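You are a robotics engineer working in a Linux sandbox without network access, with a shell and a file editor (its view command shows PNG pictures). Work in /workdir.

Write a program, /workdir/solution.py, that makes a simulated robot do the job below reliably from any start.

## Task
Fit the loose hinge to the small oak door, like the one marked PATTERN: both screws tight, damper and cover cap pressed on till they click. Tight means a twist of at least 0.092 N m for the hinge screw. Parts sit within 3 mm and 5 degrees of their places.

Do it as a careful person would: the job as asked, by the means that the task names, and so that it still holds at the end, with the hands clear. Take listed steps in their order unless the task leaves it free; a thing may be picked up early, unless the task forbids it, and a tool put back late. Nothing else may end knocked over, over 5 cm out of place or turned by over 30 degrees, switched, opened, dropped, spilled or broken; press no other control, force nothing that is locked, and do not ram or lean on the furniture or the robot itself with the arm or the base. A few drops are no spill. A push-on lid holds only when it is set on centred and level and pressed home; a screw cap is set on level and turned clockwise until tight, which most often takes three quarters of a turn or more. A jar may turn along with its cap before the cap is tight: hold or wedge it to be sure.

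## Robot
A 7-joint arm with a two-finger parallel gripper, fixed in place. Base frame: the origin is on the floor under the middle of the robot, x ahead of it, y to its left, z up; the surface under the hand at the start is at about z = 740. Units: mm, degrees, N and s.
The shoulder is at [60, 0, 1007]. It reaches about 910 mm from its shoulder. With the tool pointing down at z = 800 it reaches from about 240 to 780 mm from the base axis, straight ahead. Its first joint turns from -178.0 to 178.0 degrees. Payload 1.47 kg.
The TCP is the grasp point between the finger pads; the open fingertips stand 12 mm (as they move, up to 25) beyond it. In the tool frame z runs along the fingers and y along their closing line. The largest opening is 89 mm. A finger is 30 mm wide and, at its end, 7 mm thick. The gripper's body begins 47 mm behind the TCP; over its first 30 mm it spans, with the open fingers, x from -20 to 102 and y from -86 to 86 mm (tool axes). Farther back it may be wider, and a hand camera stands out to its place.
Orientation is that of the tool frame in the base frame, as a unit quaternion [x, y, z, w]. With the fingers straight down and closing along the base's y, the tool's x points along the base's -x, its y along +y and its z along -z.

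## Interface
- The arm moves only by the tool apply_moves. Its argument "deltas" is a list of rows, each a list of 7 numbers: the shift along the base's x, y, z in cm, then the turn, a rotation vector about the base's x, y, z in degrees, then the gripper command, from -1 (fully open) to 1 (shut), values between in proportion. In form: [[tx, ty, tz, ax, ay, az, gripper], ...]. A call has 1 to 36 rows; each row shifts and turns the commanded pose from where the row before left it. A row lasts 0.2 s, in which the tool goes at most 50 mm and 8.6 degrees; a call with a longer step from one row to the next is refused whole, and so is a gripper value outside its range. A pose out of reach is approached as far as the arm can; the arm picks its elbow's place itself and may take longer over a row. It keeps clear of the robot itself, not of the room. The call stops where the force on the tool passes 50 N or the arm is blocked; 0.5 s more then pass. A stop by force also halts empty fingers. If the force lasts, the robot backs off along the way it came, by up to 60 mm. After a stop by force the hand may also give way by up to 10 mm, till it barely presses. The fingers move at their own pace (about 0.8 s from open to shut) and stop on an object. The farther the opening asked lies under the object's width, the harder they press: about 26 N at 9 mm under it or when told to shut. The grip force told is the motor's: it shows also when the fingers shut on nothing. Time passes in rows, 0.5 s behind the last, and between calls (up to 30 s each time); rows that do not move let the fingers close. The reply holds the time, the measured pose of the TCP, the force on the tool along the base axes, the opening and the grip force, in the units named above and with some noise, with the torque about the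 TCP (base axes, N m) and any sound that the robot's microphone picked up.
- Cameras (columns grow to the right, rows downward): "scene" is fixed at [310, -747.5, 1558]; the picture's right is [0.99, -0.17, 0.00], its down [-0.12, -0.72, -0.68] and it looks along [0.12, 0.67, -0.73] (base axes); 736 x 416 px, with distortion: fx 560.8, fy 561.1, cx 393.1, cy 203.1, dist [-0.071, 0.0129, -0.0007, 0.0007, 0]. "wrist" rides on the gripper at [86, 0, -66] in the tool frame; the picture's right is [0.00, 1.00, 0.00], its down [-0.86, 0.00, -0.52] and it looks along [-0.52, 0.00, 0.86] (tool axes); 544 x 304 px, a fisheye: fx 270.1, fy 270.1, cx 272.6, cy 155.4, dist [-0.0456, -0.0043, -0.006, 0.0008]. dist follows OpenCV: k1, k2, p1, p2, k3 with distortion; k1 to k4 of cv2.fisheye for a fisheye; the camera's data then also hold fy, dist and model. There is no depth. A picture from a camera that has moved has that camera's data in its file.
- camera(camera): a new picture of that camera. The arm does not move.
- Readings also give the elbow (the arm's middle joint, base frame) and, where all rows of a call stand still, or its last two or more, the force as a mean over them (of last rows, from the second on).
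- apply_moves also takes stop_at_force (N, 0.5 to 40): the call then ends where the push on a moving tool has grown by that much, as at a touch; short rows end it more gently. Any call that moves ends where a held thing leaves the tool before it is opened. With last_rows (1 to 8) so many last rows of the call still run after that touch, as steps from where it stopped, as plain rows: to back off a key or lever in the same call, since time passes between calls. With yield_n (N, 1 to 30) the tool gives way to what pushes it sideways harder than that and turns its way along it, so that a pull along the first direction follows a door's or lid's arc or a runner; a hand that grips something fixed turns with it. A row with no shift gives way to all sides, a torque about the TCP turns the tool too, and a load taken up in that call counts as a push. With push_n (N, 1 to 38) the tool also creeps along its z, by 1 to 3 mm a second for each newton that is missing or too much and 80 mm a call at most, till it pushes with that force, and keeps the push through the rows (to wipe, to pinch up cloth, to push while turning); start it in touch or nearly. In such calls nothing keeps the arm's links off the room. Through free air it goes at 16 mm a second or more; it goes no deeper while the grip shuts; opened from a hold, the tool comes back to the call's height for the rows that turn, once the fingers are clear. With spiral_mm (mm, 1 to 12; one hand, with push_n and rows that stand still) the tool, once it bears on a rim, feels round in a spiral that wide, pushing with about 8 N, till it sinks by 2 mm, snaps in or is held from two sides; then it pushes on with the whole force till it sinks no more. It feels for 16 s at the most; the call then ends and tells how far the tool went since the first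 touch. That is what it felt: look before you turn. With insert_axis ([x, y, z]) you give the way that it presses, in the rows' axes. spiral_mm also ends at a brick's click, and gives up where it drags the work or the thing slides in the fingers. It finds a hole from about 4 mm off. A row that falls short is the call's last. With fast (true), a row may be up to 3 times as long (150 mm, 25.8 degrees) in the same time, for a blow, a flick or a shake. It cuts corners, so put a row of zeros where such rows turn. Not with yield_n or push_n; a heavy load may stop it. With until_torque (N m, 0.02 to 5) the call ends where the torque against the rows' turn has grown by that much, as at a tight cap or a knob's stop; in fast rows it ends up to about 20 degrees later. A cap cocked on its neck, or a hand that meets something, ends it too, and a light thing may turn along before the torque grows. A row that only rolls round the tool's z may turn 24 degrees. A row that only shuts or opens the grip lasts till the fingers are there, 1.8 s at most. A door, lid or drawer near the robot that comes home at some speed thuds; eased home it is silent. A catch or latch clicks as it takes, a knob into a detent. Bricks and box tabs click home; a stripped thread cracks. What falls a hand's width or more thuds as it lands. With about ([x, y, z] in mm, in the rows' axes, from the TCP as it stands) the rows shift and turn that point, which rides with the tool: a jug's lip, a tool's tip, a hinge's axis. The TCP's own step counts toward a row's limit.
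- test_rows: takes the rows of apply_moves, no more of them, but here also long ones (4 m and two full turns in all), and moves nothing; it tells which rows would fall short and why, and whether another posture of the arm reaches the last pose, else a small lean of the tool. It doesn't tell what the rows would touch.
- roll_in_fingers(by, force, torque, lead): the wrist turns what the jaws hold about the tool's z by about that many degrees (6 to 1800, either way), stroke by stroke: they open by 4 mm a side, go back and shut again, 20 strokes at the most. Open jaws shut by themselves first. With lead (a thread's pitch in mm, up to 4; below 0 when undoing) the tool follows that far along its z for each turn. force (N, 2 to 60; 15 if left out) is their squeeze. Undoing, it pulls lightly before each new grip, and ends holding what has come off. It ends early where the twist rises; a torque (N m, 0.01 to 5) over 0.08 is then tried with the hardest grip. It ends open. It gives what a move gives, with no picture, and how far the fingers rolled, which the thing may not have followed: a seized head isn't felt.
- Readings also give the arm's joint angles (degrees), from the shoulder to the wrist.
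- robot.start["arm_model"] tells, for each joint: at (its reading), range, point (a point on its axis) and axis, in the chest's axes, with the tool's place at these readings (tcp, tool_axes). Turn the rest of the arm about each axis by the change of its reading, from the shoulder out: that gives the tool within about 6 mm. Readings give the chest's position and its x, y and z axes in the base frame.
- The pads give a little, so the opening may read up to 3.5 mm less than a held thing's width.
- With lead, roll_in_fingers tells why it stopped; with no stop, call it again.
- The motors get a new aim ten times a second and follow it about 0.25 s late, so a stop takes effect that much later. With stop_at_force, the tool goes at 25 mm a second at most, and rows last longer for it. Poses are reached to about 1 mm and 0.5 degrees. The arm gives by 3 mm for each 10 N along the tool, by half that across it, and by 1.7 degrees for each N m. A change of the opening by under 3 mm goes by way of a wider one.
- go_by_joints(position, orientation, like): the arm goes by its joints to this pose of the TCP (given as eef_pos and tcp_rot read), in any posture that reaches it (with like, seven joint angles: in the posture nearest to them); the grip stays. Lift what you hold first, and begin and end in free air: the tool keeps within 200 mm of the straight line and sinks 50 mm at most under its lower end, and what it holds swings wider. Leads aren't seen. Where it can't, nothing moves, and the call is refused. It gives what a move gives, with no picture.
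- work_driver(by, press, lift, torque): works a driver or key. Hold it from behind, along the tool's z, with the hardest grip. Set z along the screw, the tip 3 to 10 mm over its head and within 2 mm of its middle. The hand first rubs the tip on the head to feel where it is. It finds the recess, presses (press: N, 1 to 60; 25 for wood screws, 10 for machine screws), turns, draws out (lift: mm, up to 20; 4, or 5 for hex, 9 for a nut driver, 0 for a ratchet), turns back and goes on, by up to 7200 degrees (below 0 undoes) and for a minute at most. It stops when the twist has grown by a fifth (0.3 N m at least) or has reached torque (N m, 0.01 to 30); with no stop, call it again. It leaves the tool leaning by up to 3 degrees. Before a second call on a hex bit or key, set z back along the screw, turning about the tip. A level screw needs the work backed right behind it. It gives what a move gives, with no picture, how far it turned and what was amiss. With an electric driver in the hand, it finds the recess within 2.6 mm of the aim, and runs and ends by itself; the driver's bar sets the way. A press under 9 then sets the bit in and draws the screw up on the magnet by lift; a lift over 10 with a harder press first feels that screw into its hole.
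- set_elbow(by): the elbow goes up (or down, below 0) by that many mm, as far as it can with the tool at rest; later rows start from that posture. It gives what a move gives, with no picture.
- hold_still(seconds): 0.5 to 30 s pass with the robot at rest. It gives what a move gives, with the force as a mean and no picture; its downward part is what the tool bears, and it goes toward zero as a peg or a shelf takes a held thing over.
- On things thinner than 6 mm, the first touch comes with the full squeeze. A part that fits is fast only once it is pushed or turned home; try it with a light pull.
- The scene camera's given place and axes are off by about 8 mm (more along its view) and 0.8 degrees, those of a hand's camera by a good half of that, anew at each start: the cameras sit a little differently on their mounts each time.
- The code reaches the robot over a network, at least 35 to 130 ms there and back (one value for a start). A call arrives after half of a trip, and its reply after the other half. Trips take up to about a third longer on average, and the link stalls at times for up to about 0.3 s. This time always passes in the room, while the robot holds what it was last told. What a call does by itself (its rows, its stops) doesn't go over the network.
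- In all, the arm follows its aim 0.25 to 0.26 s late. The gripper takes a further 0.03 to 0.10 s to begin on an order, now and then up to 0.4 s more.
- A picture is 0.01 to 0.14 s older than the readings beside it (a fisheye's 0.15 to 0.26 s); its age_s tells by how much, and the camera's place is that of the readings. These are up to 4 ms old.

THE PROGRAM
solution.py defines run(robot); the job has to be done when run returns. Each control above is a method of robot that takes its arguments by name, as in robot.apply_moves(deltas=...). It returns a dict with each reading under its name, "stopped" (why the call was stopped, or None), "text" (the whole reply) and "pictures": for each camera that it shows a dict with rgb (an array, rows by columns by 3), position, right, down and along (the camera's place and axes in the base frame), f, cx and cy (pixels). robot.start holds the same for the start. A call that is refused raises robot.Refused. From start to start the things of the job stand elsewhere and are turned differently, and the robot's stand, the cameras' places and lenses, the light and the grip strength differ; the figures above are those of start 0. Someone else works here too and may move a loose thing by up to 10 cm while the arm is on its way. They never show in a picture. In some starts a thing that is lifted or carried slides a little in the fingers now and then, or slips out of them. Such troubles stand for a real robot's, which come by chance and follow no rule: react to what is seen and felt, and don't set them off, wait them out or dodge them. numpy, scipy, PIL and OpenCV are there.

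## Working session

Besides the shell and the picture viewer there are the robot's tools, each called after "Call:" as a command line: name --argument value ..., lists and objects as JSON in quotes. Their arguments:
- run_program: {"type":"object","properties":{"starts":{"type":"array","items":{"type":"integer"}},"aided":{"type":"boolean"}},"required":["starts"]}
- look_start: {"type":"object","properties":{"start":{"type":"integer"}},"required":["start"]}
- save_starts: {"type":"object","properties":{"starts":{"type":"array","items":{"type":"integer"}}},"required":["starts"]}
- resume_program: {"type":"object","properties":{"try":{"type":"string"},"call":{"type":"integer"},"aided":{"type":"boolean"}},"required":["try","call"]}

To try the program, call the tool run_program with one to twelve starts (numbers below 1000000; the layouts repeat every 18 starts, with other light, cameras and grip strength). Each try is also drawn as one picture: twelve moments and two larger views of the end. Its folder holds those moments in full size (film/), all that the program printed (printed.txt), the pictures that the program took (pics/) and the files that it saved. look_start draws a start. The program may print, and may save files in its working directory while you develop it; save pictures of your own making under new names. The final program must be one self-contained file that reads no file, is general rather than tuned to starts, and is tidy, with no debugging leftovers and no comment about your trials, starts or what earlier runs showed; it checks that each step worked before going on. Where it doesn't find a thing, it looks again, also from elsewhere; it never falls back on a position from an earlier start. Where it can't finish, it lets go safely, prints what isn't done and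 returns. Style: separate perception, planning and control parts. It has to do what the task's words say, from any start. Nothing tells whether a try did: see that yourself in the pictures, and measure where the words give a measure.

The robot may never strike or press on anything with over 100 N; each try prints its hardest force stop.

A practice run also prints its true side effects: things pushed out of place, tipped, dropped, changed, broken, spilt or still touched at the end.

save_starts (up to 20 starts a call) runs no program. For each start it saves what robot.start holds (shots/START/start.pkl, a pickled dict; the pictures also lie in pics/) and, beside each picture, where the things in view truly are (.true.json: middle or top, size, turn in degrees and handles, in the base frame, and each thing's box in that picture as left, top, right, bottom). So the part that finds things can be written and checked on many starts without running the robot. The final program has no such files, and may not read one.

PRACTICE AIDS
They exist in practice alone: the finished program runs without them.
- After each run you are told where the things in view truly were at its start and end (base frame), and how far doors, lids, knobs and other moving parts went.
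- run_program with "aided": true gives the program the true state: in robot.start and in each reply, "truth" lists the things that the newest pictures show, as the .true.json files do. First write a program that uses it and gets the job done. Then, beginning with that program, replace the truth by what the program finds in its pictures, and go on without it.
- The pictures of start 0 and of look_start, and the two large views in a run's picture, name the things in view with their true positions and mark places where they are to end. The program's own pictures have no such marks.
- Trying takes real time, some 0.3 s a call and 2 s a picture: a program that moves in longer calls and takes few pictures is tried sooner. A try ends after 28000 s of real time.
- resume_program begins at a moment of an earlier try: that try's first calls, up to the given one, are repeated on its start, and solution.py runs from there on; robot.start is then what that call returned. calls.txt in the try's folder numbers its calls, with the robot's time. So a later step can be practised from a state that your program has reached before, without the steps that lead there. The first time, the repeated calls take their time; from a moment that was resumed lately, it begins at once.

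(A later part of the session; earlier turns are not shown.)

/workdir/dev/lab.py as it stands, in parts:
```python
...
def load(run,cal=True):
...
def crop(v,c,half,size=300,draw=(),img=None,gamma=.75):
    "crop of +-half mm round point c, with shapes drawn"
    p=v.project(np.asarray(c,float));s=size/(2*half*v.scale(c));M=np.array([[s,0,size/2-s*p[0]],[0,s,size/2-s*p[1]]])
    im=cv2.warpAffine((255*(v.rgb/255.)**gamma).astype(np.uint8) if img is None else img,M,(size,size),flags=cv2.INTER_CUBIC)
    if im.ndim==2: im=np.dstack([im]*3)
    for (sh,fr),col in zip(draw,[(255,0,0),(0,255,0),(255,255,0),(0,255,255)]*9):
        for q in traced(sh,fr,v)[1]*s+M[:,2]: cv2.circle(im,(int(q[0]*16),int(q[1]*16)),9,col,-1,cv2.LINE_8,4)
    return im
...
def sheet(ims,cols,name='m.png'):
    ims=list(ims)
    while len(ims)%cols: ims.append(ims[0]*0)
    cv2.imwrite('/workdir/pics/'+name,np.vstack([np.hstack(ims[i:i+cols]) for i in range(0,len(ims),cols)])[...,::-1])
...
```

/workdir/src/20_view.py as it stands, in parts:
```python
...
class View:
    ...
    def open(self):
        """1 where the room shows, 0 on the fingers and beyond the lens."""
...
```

```bash
cd /workdir && sed -n '/^61 /,/^69 /p;/^154 /,/^162 /p' runs/025_start1/log.txt | cut -c1-260;  grep -h '^####' runs/025_start13/log.txt | cut -c6-200
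```

```text
61 80.0 apply 8 [-0.1, 0.7, -32.0, 0.0, 0.0, 0.0] {'stop_at_force': 6} -> [49.0, 326.7, 50.9] hd -40 F [0.2, 0.4, 0.2] Mz -0.01 gap 34.3 q [49, 47, 0, 79, -1, 52, 45] 
62 81.2 apply 1 [0.0, 0.0, 0.0, 0.0, 0.0, 0.0]  -> [49.4, 326.9, 51.2] hd -41 F [-0.32, 0.04, 0.27] Mz 0.03 gap 18.3 q [49, 47, 0, 78, -1, 52, 45] 
63 82.5 apply 4 [0.0, 0.0, 32.0, 0.0, 0.0, 0.0]  -> [49.0, 327.1, 83.2] hd -41 F [-0.1, 0.0, -0.3] Mz -0.02 gap 18.3 q [49, 44, 0, 77, -1, 56, 45] 
64 83.5 apply 1 [0.0, 0.0, 25.0, 0.0, 0.0, 0.0]  -> [49.0, 327.8, 107.5] hd -41 F [-0.2, 0.8, -0.9] Mz -0.02 gap 18.3 q [49, 43, 0, 76, -1, 59, 45] 
65 86.0 go_by 1 [0, 0, 0, 0, 0, 0]  -> [-41.3, 0.3, 107.9] hd 0 F [-0.3, 0.3, -0.6] Mz -0.01 gap 0.0 q [18, 39, 0, 81, 0, 60, -27] ['stopped: the held thing left the tool; the commanded pose is now the measured one']
#### While trying to seat the hinge: it slipped out of the fingers.
66 87.0 apply 2 [0.0, 0.0, 0.0, 0.0, 0.0, 0.0]  -> [-41.3, 0.4, 107.9] hd 0 F [0.09, -0.13, -0.08] Mz 0.0 gap 0.0 q [18, 39, 0, 81, 0, 60, -27] 
67 88.0 apply 1 [0.0, 0.0, 0.0, 0.0, 0.0, 0.0]  -> [-41.3, 0.4, 107.9] hd 0 F [-0.08, 0.08, -0.01] Mz 0.01 gap 8.1 q [18, 39, 0, 81, 0, 60, -27] 
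68 89.0 apply 2 [0.0, 0.0, 15.0, 0.0, 0.0, 0.0]  -> [-41.1, 1.0, 122.7] hd 0 F [0.4, 1.0, -0.2] Mz 0.01 gap 8.1 q [18, 38, 0, 80, 0, 61, -26] 
69 90.5 go_by 1 [0, 0, 0, 0, 0, 0]  -> [-19.8, -6.9, 108.8] hd -26 F [-0.2, 0.0, 0.0] Mz -0.03 gap 8.1 q [19, 50, 0, 62, 0, 73, 0] 
154 194.1 apply 8 [0.0, 0.0, -32.0, 0.0, 0.0, 0.0] {'stop_at_force': 6} -> [-118.5, -7.8, 36.3] hd 0 F [0.5, -0.2, 0.6] Mz 0.0 gap 21.1 q [12, 34, 2, 104, -2, 43, -30] 
155 195.1 apply 1 [0.0, 0.0, 0.0, 0.0, 0.0, 0.0]  -> [-118.3, -8.1, 36.4] hd 0 F [-0.33, 0.41, -0.39] Mz -0.02 gap 9.1 q [12, 34, 2, 104, -2, 43, -30] 
156 196.5 apply 4 [0.0, 0.0, 32.0, 0.0, 0.0, 0.0]  -> [-118.8, -7.8, 67.6] hd 0 F [0.6, 0.7, -0.3] Mz 0.02 gap 9.1 q [12, 30, 2, 103, -2, 46, -30] 
157 197.7 apply 2 [0.0, 0.0, 50.0, 0.0, 0.0, 0.0]  -> [-118.9, -7.5, 119.2] hd 0 F [-0.1, 0.2, 0.0] Mz 0.06 gap 9.1 q [12, 26, 3, 101, -1, 53, -30] 
158 199.6 go_by 1 [0, 0, 0, 0, 0, 0]  -> [-24.1, 12.5, 120.6] hd 59 F [-2.0, 0.9, -0.9] Mz -0.02 gap 0.1 q [19, 41, 2, 76, -1, 63, -83] ['stopped: the held thing left the tool; the commanded pose is now the measured one']
#### While trying to set the first screw: it slipped out of the fingers.
159 200.5 apply 2 [0.0, 0.0, 0.0, 0.0, 0.0, 0.0]  -> [-24.8, 10.8, 120.9] hd 59 F [-0.14, 0.07, -0.05] Mz -0.02 gap 0.1 q [19, 41, 2, 76, -1, 63, -83] 
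160 202.0 apply 1 [0.0, 0.0, 0.0, 0.0, 0.0, 0.0]  -> [-24.8, 10.8, 121.0] hd 59 F [-0.03, -0.02, -0.16] Mz 0.03 gap 8.1 q [19, 41, 2, 76, -1, 63, -83] 
161 203.0 apply 2 [0.0, 0.0, 15.0, 0.0, 0.0, 0.0]  -> [-25.1, 10.6, 136.1] hd 59 F [0.0, 0.2, 0.2] Mz 0.0 gap 8.1 q [19, 40, 2, 75, -1, 65, -83] 
162 204.4 go_by 1 [0, 0, 0, 0, 0, 0]  -> [-31.2, 13.9, 142.2] hd 56 F [0.8, -0.1, -0.5] Mz 0.01 gap 8.1 q [14, 34, 3, 85, 14, 57, -92] 
[46] == seat the hinge clock 61.4 real 54
[55] examine hinge at [ 27. 343.  15.] 0.61 [ 64.6 371.6  38.5  73.2 -27.1 -33.9] mid [ 52.4 340.2  25.8] true [ 26.8 342.1  15. ] yaw -38 tilt 36
[76] examine hinge at [ 11. 333.  25.] 1.81 [ 47.8 372.3  18.4  59.4 -12.2 -32.8] mid [ 27.3 342.9  14.8] true [ 26.8 342.1  15. ] yaw -38 tilt 36
[76] grip hinge (array([-40.8,   0. ,  36.2,  -0. ,  10. ,  -0. ]), 16, 16.0)
[80] shows hinge True 1.25 mid [ 27.3 342.9  14.8] true [ 26.8 342.1  15. ] yaw -38 tilt 36
[88] shows hinge True 0.80 mid [-35.5  -0.1  64.2] true [-36.3   0.1  63. ] yaw -90 tilt 2
[90] lower hinge 1.0 [ 0.23 -0.32] 
[102] examine hinge at [-35.  -0.  37.] 1.93 [ 0.  -0.6 31.7 -0.1  0.1  0.4] mid [-35.6  -0.6  36.6] true [-36.3   0.1  36. ] yaw -90 tilt 0
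[103] == set the first screw clock 131.7 real 102
[112] examine screw at [-151. -152.    8.] 2.02 [-150.4 -151.1   15.    -0.     0.     0. ] mid [-150.4 -151.1    8.3] true [-150.3 -150.9    8. ] yaw -156 tilt 0
[112] grip screw (array([  0.,   0.,  21., -45.,   0.,  -0.]), 12, 0)
[116] shows screw True 0.56 mid [-150.4 -151.1    8.3] true [-150.3 -150.9    8. ] yaw -156 tilt 0
[124] shows screw True 0.25 mid [ 6.2 23.6 52.1] true [ 6.7 24.1 52. ] yaw -27 tilt 2
[126] lower screw 2.7 [-0.04 -0.93] 
[128] lower screw -0.0 [-0.21 -0.02] 
[131] bites True
[134] finger pitch 0 stroke 90
[152] proud 3.8
[164] proud -0.1
[164] == set the second screw clock 287.2 real 194
[175] examine screw at [-124.  149.    8.] 2.07 [-123.9  149.    15.    -0.     0.     0. ] mid [-123.9  149.     8.3] true [-123.3  149.1    8. ] yaw 174 tilt 0
[175] grip screw (array([  0.,   0.,  21., -15.,   0.,  -0.]), 12, 0)
[179] shows screw True 0.70 mid [-123.9  149.     8.3] true [-123.3  149.1    8. ] yaw 174 tilt 0
[187] shows screw True 0.34 mid [  6.3 -24.6  52.4] true [  6.7 -23.9  53. ] yaw -166 tilt 4
[189] lower screw 2.9 [0.45 0.02] 
[191] lower screw 2.6 [0.04 0.07] 
[196] hold screw change [-0.2  0.1 -0.7 -0.   0.   0. ] mid [ 6.3 92.8 70.5] true [ 6.7 93.1 71. ] yaw -166 tilt 4
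[202] lower screw 2.1 [ 0.19 -0.38] 
[205] lower screw 2.3 [0.18 0.25] 
[208] lower screw 1.2 [0.68 0.3 ] 
[211] bites True
[214] finger pitch 0 stroke 60
[238] proud 4.4
[256] proud 0.2
[256] == tighten the screws clock 498.8 real 312
[256] grip screwdriver (array([ -2.4,   1. , 139.7, -22.5, -15. ,  -0. ]), 18, 15)
[262] shows screwdriver True 0.31 mid [  35.5 -130.    93. ] true [  34.7 -129.9   93. ] yaw 0 tilt 1
[270] shows screwdriver True 0.49 mid [  5.7  23.2 135.1] true [  4.7  23.1 135. ] yaw 39 tilt 1
[272] lower screwdriver 1.0 [-0.21  0.34] 
[274] tight
[279] shows screwdriver True 0.45 mid [  5.7 -23.7 134.2] true [  4.7 -23.9 134. ] yaw 35 tilt 1
[281] lower screwdriver 1.8 [-0.22 -0.42] 
[286] lower screwdriver 0.2 [ 0.27 -0.41] 
[291] lower screwdriver 2.9 [0.96 1.67] 
[296] lower screwdriver 2.8 [2.15 1.3 ] 
[301] lower screwdriver 2.6 [1.93 1.34] 
[306] lower screwdriver 2.6 [2.49 1.98] 
[316] hold screwdriver change [ 0.4 -0.7 -2.4 -0.   0.  -0. ] mid [  6.6  92.3 147.9] true [  5.7  92.1 148. ] yaw 35 tilt 2
[322] lower screwdriver 0.6 [-1.44  0.36] 
[324] tight
[328] shows screwdriver True 0.81 mid [  35.8 -130.2  165.2] true [  34.7 -128.9  165. ] yaw 0 tilt 3
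[330] lower screwdriver -0.5 [ 0.38 -1.1 ] 
[332] == press the damper on clock 670.0 real 446
[344] examine hinge at [-36.  -1.  37.] 1.72 [-0.4 -0.1 31.6 -1.5  0.1  0.3] mid [-36.    0.8  36.5] true [-36.3   1.1  36. ] yaw -91 tilt 0
[353] examine damper at [-75. 313.  10.] 1.65 [-67.4 311.    0.  163.3   0.    0. ] mid [-75.1 313.3  10.2] true [-75.2 314.1  10. ] yaw 73 tilt 0
[353] grip damper (array([  0.,   0.,  28., 180.,   0.,   0.]), 16, 0)
[357] shows damper True 0.83 mid [-75.1 313.3  10.2] true [-75.2 314.1  10. ] yaw 73 tilt 0
[365] shows damper True 0.27 mid [-24.4  -0.   78.9] true [-25.3   0.1  76. ] yaw -91 tilt 1
[367] lower damper 2.9 [0.82 0.26] snap
[376] shows damper True 0.80 mid [-23.3   0.4  54.4] true [-23.3   1.1  55. ] yaw -91 tilt 0
[377] == press the cover cap on clock 728.9 real 485
[386] examine cover cap at [-188.  176.    6.] 1.63 [-187.4  176.2    0.   152.9    0.     0. ] mid [-187.4  176.2    6.1] true [-187.3  176.1    6. ] yaw -116 tilt 0
[386] grip cover cap (array([  0.,   0.,  27., 180.,   0.,   0.]), 16, 0)
[390] shows cover cap True 0.69 mid [-187.4  176.2    6.1] true [-187.3  176.1    6. ] yaw -116 tilt 0
[398] shows cover cap True 0.30 mid [-70.1   1.5  74.3] true [-70.3   1.1  71. ] yaw 89 tilt 1
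[400] lower cover cap 3.0 [0.72 0.22] snap
[409] shows cover cap True 0.80 mid [-70.3   1.7  50.5] true [-70.3   2.1  51. ] yaw 89 tilt 0
[410] == withdraw clock 776.4 real 516
[413] real 518
```

View /workdir/runs/025_start13/film.png

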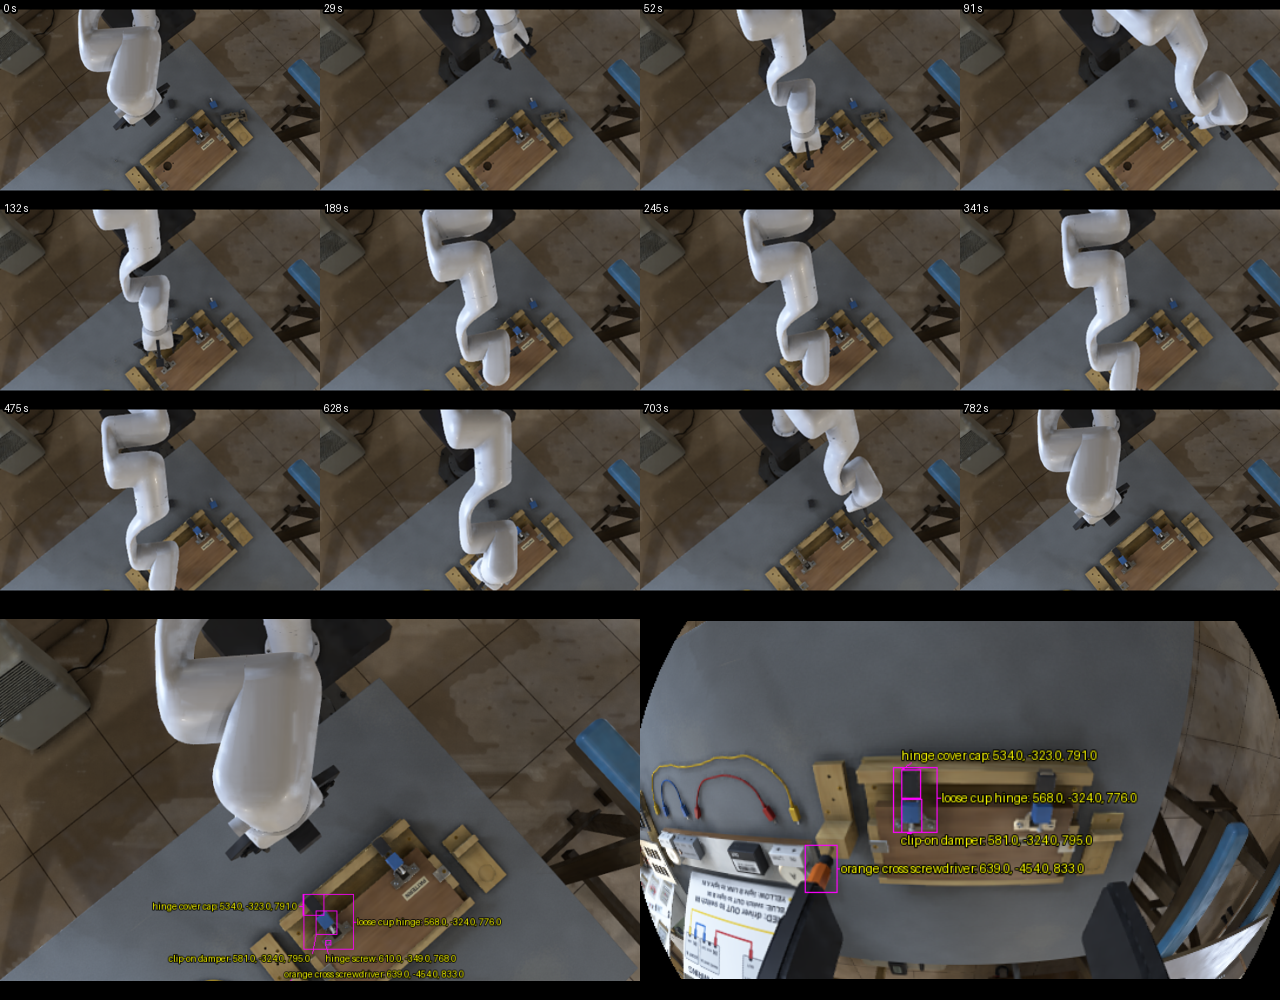

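```bash
cd /workdir && python3 -c "
exec(open('dev/lab.py').read())
V,jig=load('runs/025_start1')
H=[v for v in V if 'pick' in v.tag][2:]
ims=[]
for v in H[:2]+H[-1:]:
    f=v.p['frames'][3]
    ims+=[crop(v,f[:3,3],25,400),crop(v,f[:3,3],25,400,[(SCREW,f)])]
sheet(ims[::2]+ims[1::2],3)
"
```

```text
(no output)
```

View /workdir/pics/m.png

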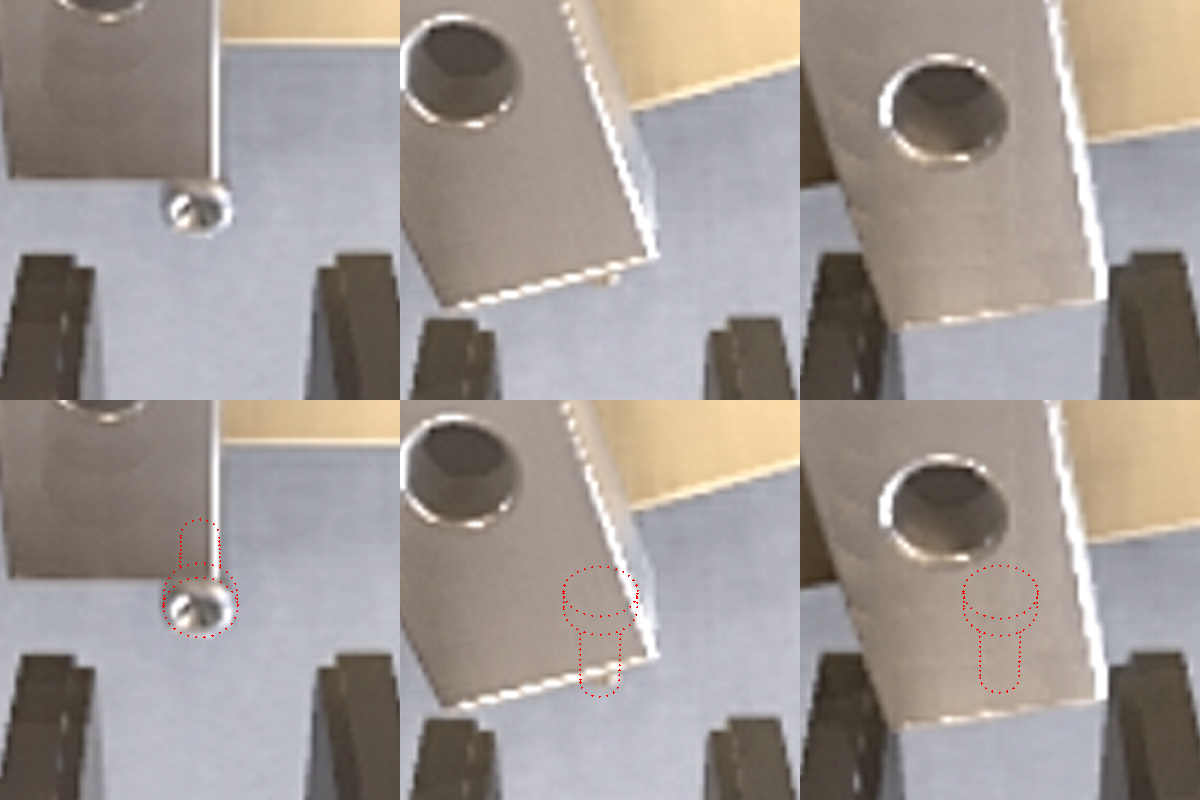

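```bash
cd /workdir && sed -n '/^271 /,/^325 /p' runs/025_start13/log.txt | sed 's/the commanded pose/CP/' | cut -c1-250 | head -64; sed -n '/^358 /,/^369 /p' runs/025_start13/log.txt | cut -c1-250
```

```text
271 520.0 apply 2 [0.0, 0.0, -8.0, 0.0, 0.0, 0.0] {'stop_at_force': 6} -> [4.0, 22.6, 179.2] hd 16 F [0.5, -0.3, -0.4] Mz -0.01 gap 26.6 q [-33, 25, 1, 94, 14, 51, -56] 
272 522.7 apply 11 [0.0, 0.0, -10.3, 0.0, 0.0, 0.0] {'stop_at_force': 4} -> [4.1, 23.5, 174.6] hd 16 F [-0.2, -0.7, 1.0] Mz 0.01 gap 26.6 q [-33, 26, 1, 95, 14, 50, -56] ['stopped in row 10: force r']
#### [272] lower screwdriver 1.0 [-0.21  0.34] 
273 530.9 apply 36 [1.2, 2.3, -3.5, -0.0, 0.0, -87.5] {'until_torque': 0.25} -> [5.7, 26.4, 173.4] hd -67 F [-0.1, 0.0, 0.0] Mz 0.05 gap 26.6 q [-7, 26, -22, 97, -1, 47, 41] ['stopped in row 35: the torque grew by the amount asked; CP is now the meas
274 531.7 apply 1 [0.0, 0.0, 14.0, 0.0, 0.0, 0.0]  -> [5.4, 25.0, 186.2] hd -67 F [-0.9, 0.3, -2.5] Mz 0.02 gap 26.6 q [-7, 26, -22, 96, -1, 49, 41] 
#### [274] tight
275 533.4 apply 1 [0.0, 0.0, 25.0, 0.0, 0.0, 0.0]  -> [6.1, 26.4, 211.1] hd -67 F [-0.6, 0.5, -0.3] Mz 0.02 gap 26.6 q [-7, 24, -22, 94, -1, 52, 41] 
276 536.9 go_by 1 [0, 0, 0, 0, 0, 0]  -> [3.5, -24.2, 212.4] hd 13 F [-0.6, -0.9, -0.6] Mz 0.01 gap 26.6 q [-36, 28, 0, 84, 13, 58, -55] 
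277 538.5 apply 5 [0.0, 0.0, -24.8, 0.0, 0.0, 0.0] {'stop_at_force': 6} -> [3.9, -23.9, 187.2] hd 13 F [-0.5, 0.0, -1.1] Mz -0.01 gap 26.6 q [-36, 30, 1, 87, 14, 54, -56] 
278 539.3 apply 1 [0.0, 0.0, 0.0, 0.0, 0.0, 0.0]  -> [3.7, -24.2, 186.8] hd 13 F [0.07, 0.1, -0.42] Mz -0.04 gap 26.6 q [-36, 30, 1, 87, 14, 54, -56] 
#### [279] shows screwdriver True 0.45 mid [  5.7 -23.7 134.2] true [  4.7 -23.9 134. ] yaw 35 tilt 1
280 540.4 apply 2 [0.0, 0.0, -7.8, 0.0, 0.0, 0.0] {'stop_at_force': 6} -> [3.7, -24.3, 178.8] hd 13 F [-0.5, 0.0, -0.1] Mz -0.01 gap 26.6 q [-36, 30, 1, 87, 14, 53, -56] 
281 542.9 apply 11 [0.0, 0.0, -10.6, 0.0, 0.0, 0.0] {'stop_at_force': 4} -> [3.8, -25.1, 175.4] hd 13 F [-0.5, 0.6, 0.4] Mz 0.01 gap 26.6 q [-36, 30, 1, 88, 14, 53, -56] ['stopped in row 9: force ro']
#### [281] lower screwdriver 1.8 [-0.22 -0.42] 
282 550.7 apply 36 [1.4, 2.3, -3.4, -0.0, -0.0, -87.5] {'until_torque': 0.25} -> [6.1, -22.1, 174.1] hd -75 F [0.5, -0.1, 2.7] Mz 0.05 gap 26.6 q [-10, 32, -25, 88, 3, 52, 43] 
283 551.5 apply 1 [0.1, 0.0, -0.0, 0.0, -0.0, -2.5] {'until_torque': 0.25} -> [5.8, -21.6, 174.0] hd -77 F [-0.2, 0.0, 2.8] Mz -0.02 gap 26.6 q [-9, 33, -26, 88, 3, 52, 46] 
284 552.5 apply 1 [0.0, 0.0, 9.0, 0.0, 0.0, 0.0]  -> [6.1, -21.1, 181.5] hd -78 F [0.6, -1.0, -1.2] Mz -0.01 gap 26.6 q [-9, 32, -26, 87, 3, 53, 46] 
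285 555.7 apply 13 [-1.4, -2.3, -1.1, -0.0, 0.0, 90.0]  -> [4.5, -23.7, 179.4] hd 13 F [0.1, -0.2, -0.3] Mz -0.01 gap 26.6 q [-36, 30, 0, 87, 14, 54, -56] 
286 558.1 apply 11 [0.0, 0.0, -10.6, 0.0, 0.0, 0.0] {'stop_at_force': 4} -> [4.4, -24.2, 173.8] hd 13 F [-0.5, -0.3, 2.1] Mz -0.02 gap 26.6 q [-36, 30, 0, 88, 14, 53, -56] ['stopped in row 9: force ro']
#### [286] lower screwdriver 0.2 [ 0.27 -0.41] 
287 565.9 apply 36 [1.4, 2.3, -3.4, 0.0, -0.0, -87.5] {'until_torque': 0.25} -> [6.0, -20.8, 173.5] hd -75 F [-0.7, -0.1, 4.2] Mz -0.04 gap 26.6 q [-9, 32, -26, 89, 3, 51, 43] 
288 566.8 apply 1 [0.1, 0.0, -0.0, -0.0, -0.0, -2.5] {'until_torque': 0.25} -> [6.0, -20.6, 173.4] hd -77 F [-0.4, 0.1, 3.4] Mz -0.02 gap 26.6 q [-8, 33, -26, 88, 3, 52, 46] 
289 567.7 apply 1 [0.0, 0.0, 9.0, 0.0, 0.0, 0.0]  -> [5.4, -20.4, 178.9] hd -77 F [0.1, 0.1, -0.4] Mz -0.01 gap 26.6 q [-8, 32, -26, 88, 3, 52, 46] 
290 570.8 apply 12 [-1.4, -2.3, 0.5, -0.0, 0.0, 90.0]  -> [4.5, -23.7, 180.8] hd 13 F [0.2, -0.5, -0.9] Mz -0.01 gap 26.6 q [-36, 30, 0, 87, 14, 54, -56] 
291 573.0 apply 11 [0.0, 0.0, -10.6, 0.0, 0.0, 0.0] {'stop_at_force': 4} -> [3.9, -23.3, 176.5] hd 12 F [0.8, -0.4, 1.0] Mz 0.01 gap 26.6 q [-36, 30, 0, 87, 14, 53, -56] ['stopped in row 8: force ro']
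#### [291] lower screwdriver 2.9 [0.96 1.67] 
292 580.8 apply 36 [1.4, 2.3, -3.5, 0.0, -0.0, -87.5] {'until_torque': 0.25} -> [5.4, -19.9, 174.2] hd -75 F [0.3, -0.1, 0.4] Mz 0.0 gap 26.6 q [-9, 32, -26, 89, 4, 51, 43] 
293 581.6 apply 1 [0.1, 0.0, -0.0, 0.0, -0.0, -2.5] {'until_torque': 0.25} -> [5.8, -20.2, 174.2] hd -78 F [0.4, 0.1, -0.6] Mz 0.06 gap 26.6 q [-8, 33, -26, 88, 4, 52, 46] 
294 582.4 apply 1 [0.0, 0.0, 9.0, 0.0, 0.0, 0.0]  -> [6.1, -20.1, 183.1] hd -77 F [1.2, 0.0, -0.3] Mz 0.01 gap 26.6 q [-8, 32, -26, 87, 4, 53, 46] 
295 585.6 apply 13 [-1.4, -2.3, -2.2, 0.0, 0.0, 90.0]  -> [4.6, -22.5, 179.5] hd 13 F [-0.2, -0.1, -0.9] Mz 0.02 gap 26.6 q [-35, 30, 0, 87, 15, 54, -56] 
296 588.0 apply 11 [0.0, 0.0, -10.6, 0.0, 0.0, 0.0] {'stop_at_force': 4} -> [4.5, -22.6, 176.4] hd 13 F [0.0, 0.0, 0.9] Mz 0.01 gap 26.6 q [-35, 30, 0, 88, 15, 53, -56] ['stopped in row 9: force ro']
#### [296] lower screwdriver 2.8 [2.15 1.3 ] 
297 595.8 apply 36 [1.4, 2.3, -3.6, -0.0, -0.0, -87.5] {'until_torque': 0.25} -> [5.0, -20.1, 174.2] hd -75 F [-1.4, -0.9, 2.2] Mz 0.01 gap 26.6 q [-8, 32, -26, 89, 4, 51, 43] 
298 596.6 apply 1 [0.1, 0.0, -0.0, -0.0, -0.0, -2.5] {'until_torque': 0.25} -> [5.9, -19.2, 174.2] hd -77 F [-0.3, 0.3, 2.8] Mz -0.02 gap 26.6 q [-8, 33, -27, 88, 4, 52, 46] 
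299 597.5 apply 1 [0.0, 0.0, 9.0, 0.0, 0.0, 0.0]  -> [6.2, -19.8, 182.0] hd -78 F [-0.1, 0.1, 0.0] Mz 0.02 gap 26.6 q [-8, 32, -27, 87, 4, 53, 46] 
300 600.7 apply 13 [-1.4, -2.3, -2.1, 0.0, 0.0, 90.0]  -> [4.9, -22.0, 178.6] hd 12 F [0.3, -0.2, -1.2] Mz -0.02 gap 26.6 q [-35, 30, -1, 88, 15, 53, -56] 
301 602.9 apply 11 [0.0, 0.0, -10.6, 0.0, 0.0, 0.0] {'stop_at_force': 4} -> [4.8, -21.9, 176.2] hd 12 F [-0.5, 0.5, 1.0] Mz 0.01 gap 26.6 q [-35, 30, -1, 88, 14, 53, -56] ['stopped in row 8: force ro']
#### [301] lower screwdriver 2.6 [1.93 1.34] 
302 610.8 apply 36 [1.4, 2.3, -3.4, -0.0, -0.0, -87.5] {'until_torque': 0.25} -> [5.8, -19.3, 174.2] hd -75 F [-0.6, -0.7, 1.5] Mz 0.0 gap 26.6 q [-8, 32, -26, 89, 4, 51, 43] 
303 611.6 apply 1 [0.1, 0.0, -0.0, -0.0, -0.0, -2.5] {'until_torque': 0.25} -> [6.2, -18.8, 174.2] hd -77 F [0.7, -1.1, 0.7] Mz 0.02 gap 26.6 q [-8, 33, -27, 88, 4, 52, 46] 
304 612.5 apply 1 [0.0, 0.0, 9.0, 0.0, 0.0, 0.0]  -> [5.9, -18.1, 182.4] hd -77 F [-1.1, -0.3, -0.6] Mz 0.0 gap 26.6 q [-8, 32, -27, 88, 4, 53, 46] 
305 615.8 apply 13 [-1.4, -2.3, -1.9, 0.0, 0.0, 90.0]  -> [5.7, -20.7, 179.9] hd 13 F [0.7, -0.7, 0.5] Mz 0.0 gap 26.6 q [-35, 30, -1, 88, 15, 53, -56] 
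306 618.0 apply 11 [0.0, 0.0, -10.6, 0.0, 0.0, 0.0] {'stop_at_force': 4} -> [4.6, -21.3, 176.2] hd 13 F [-0.5, 0.4, 1.2] Mz -0.03 gap 26.6 q [-35, 30, -1, 88, 15, 53, -56] ['stopped in row 8: force ro']
#### [306] lower screwdriver 2.6 [2.49 1.98] 
307 626.0 apply 36 [1.4, 2.3, -3.4, -0.0, -0.0, -87.5] {'until_torque': 0.25} -> [5.8, -18.9, 174.2] hd -75 F [0.4, -0.8, 0.0] Mz 0.0 gap 26.6 q [-8, 32, -26, 89, 4, 51, 43] 
308 626.9 apply 1 [0.1, 0.0, -0.0, -0.0, -0.0, -2.5] {'until_torque': 0.25} -> [6.0, -18.8, 174.2] hd -77 F [0.2, -0.2, 0.0] Mz 0.01 gap 26.6 q [-8, 33, -27, 88, 4, 52, 45] 
309 627.9 apply 1 [0.0, 0.0, 9.0, 0.0, 0.0, 0.0]  -> [6.4, -18.9, 182.6] hd -78 F [0.2, 0.0, -0.3] Mz 0.0 gap 26.6 q [-8, 32, -27, 87, 4, 53, 46] 
310 631.1 apply 13 [-1.4, -2.3, -1.9, 0.0, 0.0, 90.0]  -> [4.0, -20.3, 180.4] hd 13 F [-0.3, -0.2, -0.8] Mz 0.01 gap 26.6 q [-34, 30, -1, 88, 15, 54, -56] 
311 632.1 apply 1 [0.0, 0.0, 25.0, 0.0, 0.0, 0.0]  -> [5.4, -21.8, 205.6] hd 12 F [-0.6, 0.4, -0.4] Mz 0.03 gap 26.6 q [-34, 29, -2, 85, 14, 57, -55] 
312 633.3 go_by 1 [0, 0, 0, 0, 0, 0]  -> [4.1, 92.5, 205.2] hd 12 F [0.0, 0.7, -1.3] Mz 0.0 gap 26.6 q [-26, 17, 0, 103, 12, 49, -45] 
313 634.1 apply 1 [0.0, 0.0, -2.8, 0.0, 0.0, 0.0] {'stop_at_force': 6} -> [4.1, 92.3, 202.6] hd 12 F [-0.1, -0.5, -1.1] Mz -0.01 gap 26.6 q [-26, 17, 0, 103, 12, 49, -45] 
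314 634.9 apply 1 [0.0, 0.0, 0.0, 0.0, 0.0, 0.0]  -> [4.1, 92.3, 202.9] hd 12 F [0.03, 0.09, -0.64] Mz 0.03 gap 26.6 q [-26, 17, 0, 103, 12, 49, -45] 
316 638.9 apply 30 [0.0, 0.0, -64.0, 0.0, 0.0, 0.0] {'stop_at_force': 3} -> [4.5, 92.8, 172.4] hd 12 F [0.4, -0.2, 0.1] Mz -0.01 gap 26.6 q [-26, 19, 0, 105, 13, 44, -46] ['stopped in row 16: force r']
#### [316] hold screwdriver change [ 0.4 -0.7 -2.4 -0.   0.  -0. ] mid [  6.6  92.3 147.9] true [  5.7  92.1 148. ] yaw 35 tilt 2
317 640.2 apply 1 [0.0, 0.0, 10.0, 0.0, 0.0, 0.0]  -> [3.0, 92.4, 182.6] hd 12 F [0.3, -1.0, -0.5] Mz -0.02 gap 26.6 q [-26, 18, 0, 105, 13, 46, -46] 
318 641.1 apply 1 [0.0, 0.0, 25.0, 0.0, 0.0, 0.0]  -> [2.8, 93.0, 206.0] hd 12 F [-0.4, -0.5, 0.0] Mz 0.0 gap 26.6 q [-26, 17, 0, 103, 12, 49, -45] 
319 643.1 go_by 1 [0, 0, 0, 0, 0, 0]  -> [3.8, -22.7, 207.5] hd 12 F [0.2, -0.8, -0.4] Mz 0.03 gap 26.6 q [-36, 28, 0, 85, 13, 57, -54] 
320 645.2 apply 4 [0.0, 0.0, -17.5, 0.0, 0.0, 0.0] {'stop_at_force': 6} -> [3.1, -23.4, 189.9] hd 12 F [0.1, -1.0, -0.8] Mz -0.02 gap 26.6 q [-36, 29, 0, 87, 13, 55, -55] 
321 646.3 apply 2 [0.0, 0.0, -7.8, 0.0, 0.0, 0.0] {'stop_at_force': 6} -> [4.1, -24.5, 183.1] hd 12 F [0.1, 0.3, -1.6] Mz -0.01 gap 26.6 q [-36, 30, 0, 87, 13, 54, -55] 
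322 648.7 apply 11 [0.0, 0.0, -10.6, 0.0, 0.0, 0.0] {'stop_at_force': 4} -> [2.5, -24.5, 176.6] hd 12 F [0.8, 1.0, 0.4] Mz -0.02 gap 26.6 q [-36, 30, 0, 88, 13, 53, -55] ['stopped in row 9: force ro']
#### [322] lower screwdriver 0.6 [-1.44  0.36] 
323 653.1 apply 36 [2.4, 2.6, -3.5, -0.0, -0.0, -87.5] {'until_torque': 0.25} -> [3.6, -22.6, 175.7] hd -26 F [0.1, 0.0, 0.6] Mz -0.01 gap 26.6 q [-24, 27, -10, 94, 9, 44, -12] ['stopped in row 18: the torque grew by the amount asked; CP is now the m
324 654.0 apply 1 [0.0, 0.0, 14.0, 0.0, 0.0, 0.0]  -> [2.4, -22.6, 188.0] hd -26 F [-1.1, 0.1, -2.6] Mz 0.03 gap 26.6 q [-24, 26, -10, 93, 9, 46, -12] 
#### [324] tight
358 701.6 apply 8 [0.0, 0.0, -32.0, 0.0, 0.0, 0.0] {'stop_at_force': 6} -> [-67.6, 310.1, 27.7] hd -17 F [-0.2, -0.4, 0.4] Mz -0.01 gap 40.1 q [-2, 21, 0, 127, 0, 33, 15] 
359 702.8 apply 1 [0.0, 0.0, 0.0, 0.0, 0.0, 0.0]  -> [-68.0, 310.4, 27.5] hd -17 F [0.19, -0.03, 0.0] Mz 0.0 gap 24.1 q [-2, 21, 0, 127, 0, 32, 15] 
360 704.3 apply 4 [0.0, 0.0, 32.0, 0.0, 0.0, 0.0]  -> [-68.3, 310.6, 58.9] hd -17 F [-0.7, 0.0, -0.2] Mz -0.03 gap 24.1 q [-2, 16, 0, 127, 0, 37, 15] 
361 705.3 apply 2 [0.0, 0.0, 50.0, 0.0, 0.0, 0.0]  -> [-68.6, 309.3, 109.9] hd -17 F [0.3, 0.4, 0.0] Mz 0.04 gap 24.1 q [-2, 10, 0, 125, 0, 45, 15] 
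362 708.8 go_by 1 [0, 0, 0, 0, 0, 0]  -> [-30.6, 0.1, 110.3] hd 178 F [-0.4, -0.5, 0.1] Mz 0.0 gap 24.1 q [-30, 33, -3, 90, 2, 56, 148] 
363 710.0 apply 3 [0.0, 0.0, -14.2, 0.0, 0.0, 0.0] {'stop_at_force': 6} -> [-31.9, 0.2, 96.0] hd 178 F [-0.2, 0.3, -0.6] Mz 0.0 gap 24.1 q [-30, 34, -3, 91, 2, 55, 148] 
364 710.8 apply 1 [0.0, 0.0, 0.0, 0.0, 0.0, 0.0]  -> [-31.9, 0.1, 96.3] hd 178 F [-0.24, -0.14, 0.08] Mz -0.01 gap 24.1 q [-30, 34, -3, 91, 2, 55, 148] 
#### [365] shows damper True 0.27 mid [-24.4  -0.   78.9] true [-25.3   0.1  76. ] yaw -91 tilt 1
366 712.1 apply 3 [0.0, 0.0, -13.0, 0.0, 0.0, 0.0] {'stop_at_force': 6} -> [-30.5, 0.6, 82.3] hd 178 F [0.2, 0.2, -0.2] Mz -0.04 gap 24.1 q [-30, 36, -3, 92, 3, 53, 148] 
367 717.2 apply 21 [0.0, 0.0, -20.7, 0.0, 0.0, 0.0] {'stop_at_force': 20} -> [-30.2, 0.8, 74.7] hd 178 F [0.6, 0.7, 0.5] Mz 0.01 gap 24.1 q [-30, 36, -3, 92, 3, 51, 147] ['heard: snap', 'stopped in row 21: force r']
#### [367] lower damper 2.9 [0.82 0.26] snap
368 718.2 apply 1 [0.0, 0.0, 0.0, 0.0, 0.0, 0.0]  -> [-30.3, 0.5, 74.0] hd 178 F [-0.18, -0.28, 0.1] Mz -0.02 gap 34.3 q [-30, 36, -3, 92, 3, 52, 147] 
369 719.4 apply 3 [-0.0, -0.2, 32.0, 0.0, 0.0, 0.0]  -> [-31.5, 0.5, 106.8] hd 178 F [0.8, 0.4, -0.5] Mz 0.02 gap 34.3 q [-29, 33, -4, 91, 3, 56, 147] 
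```

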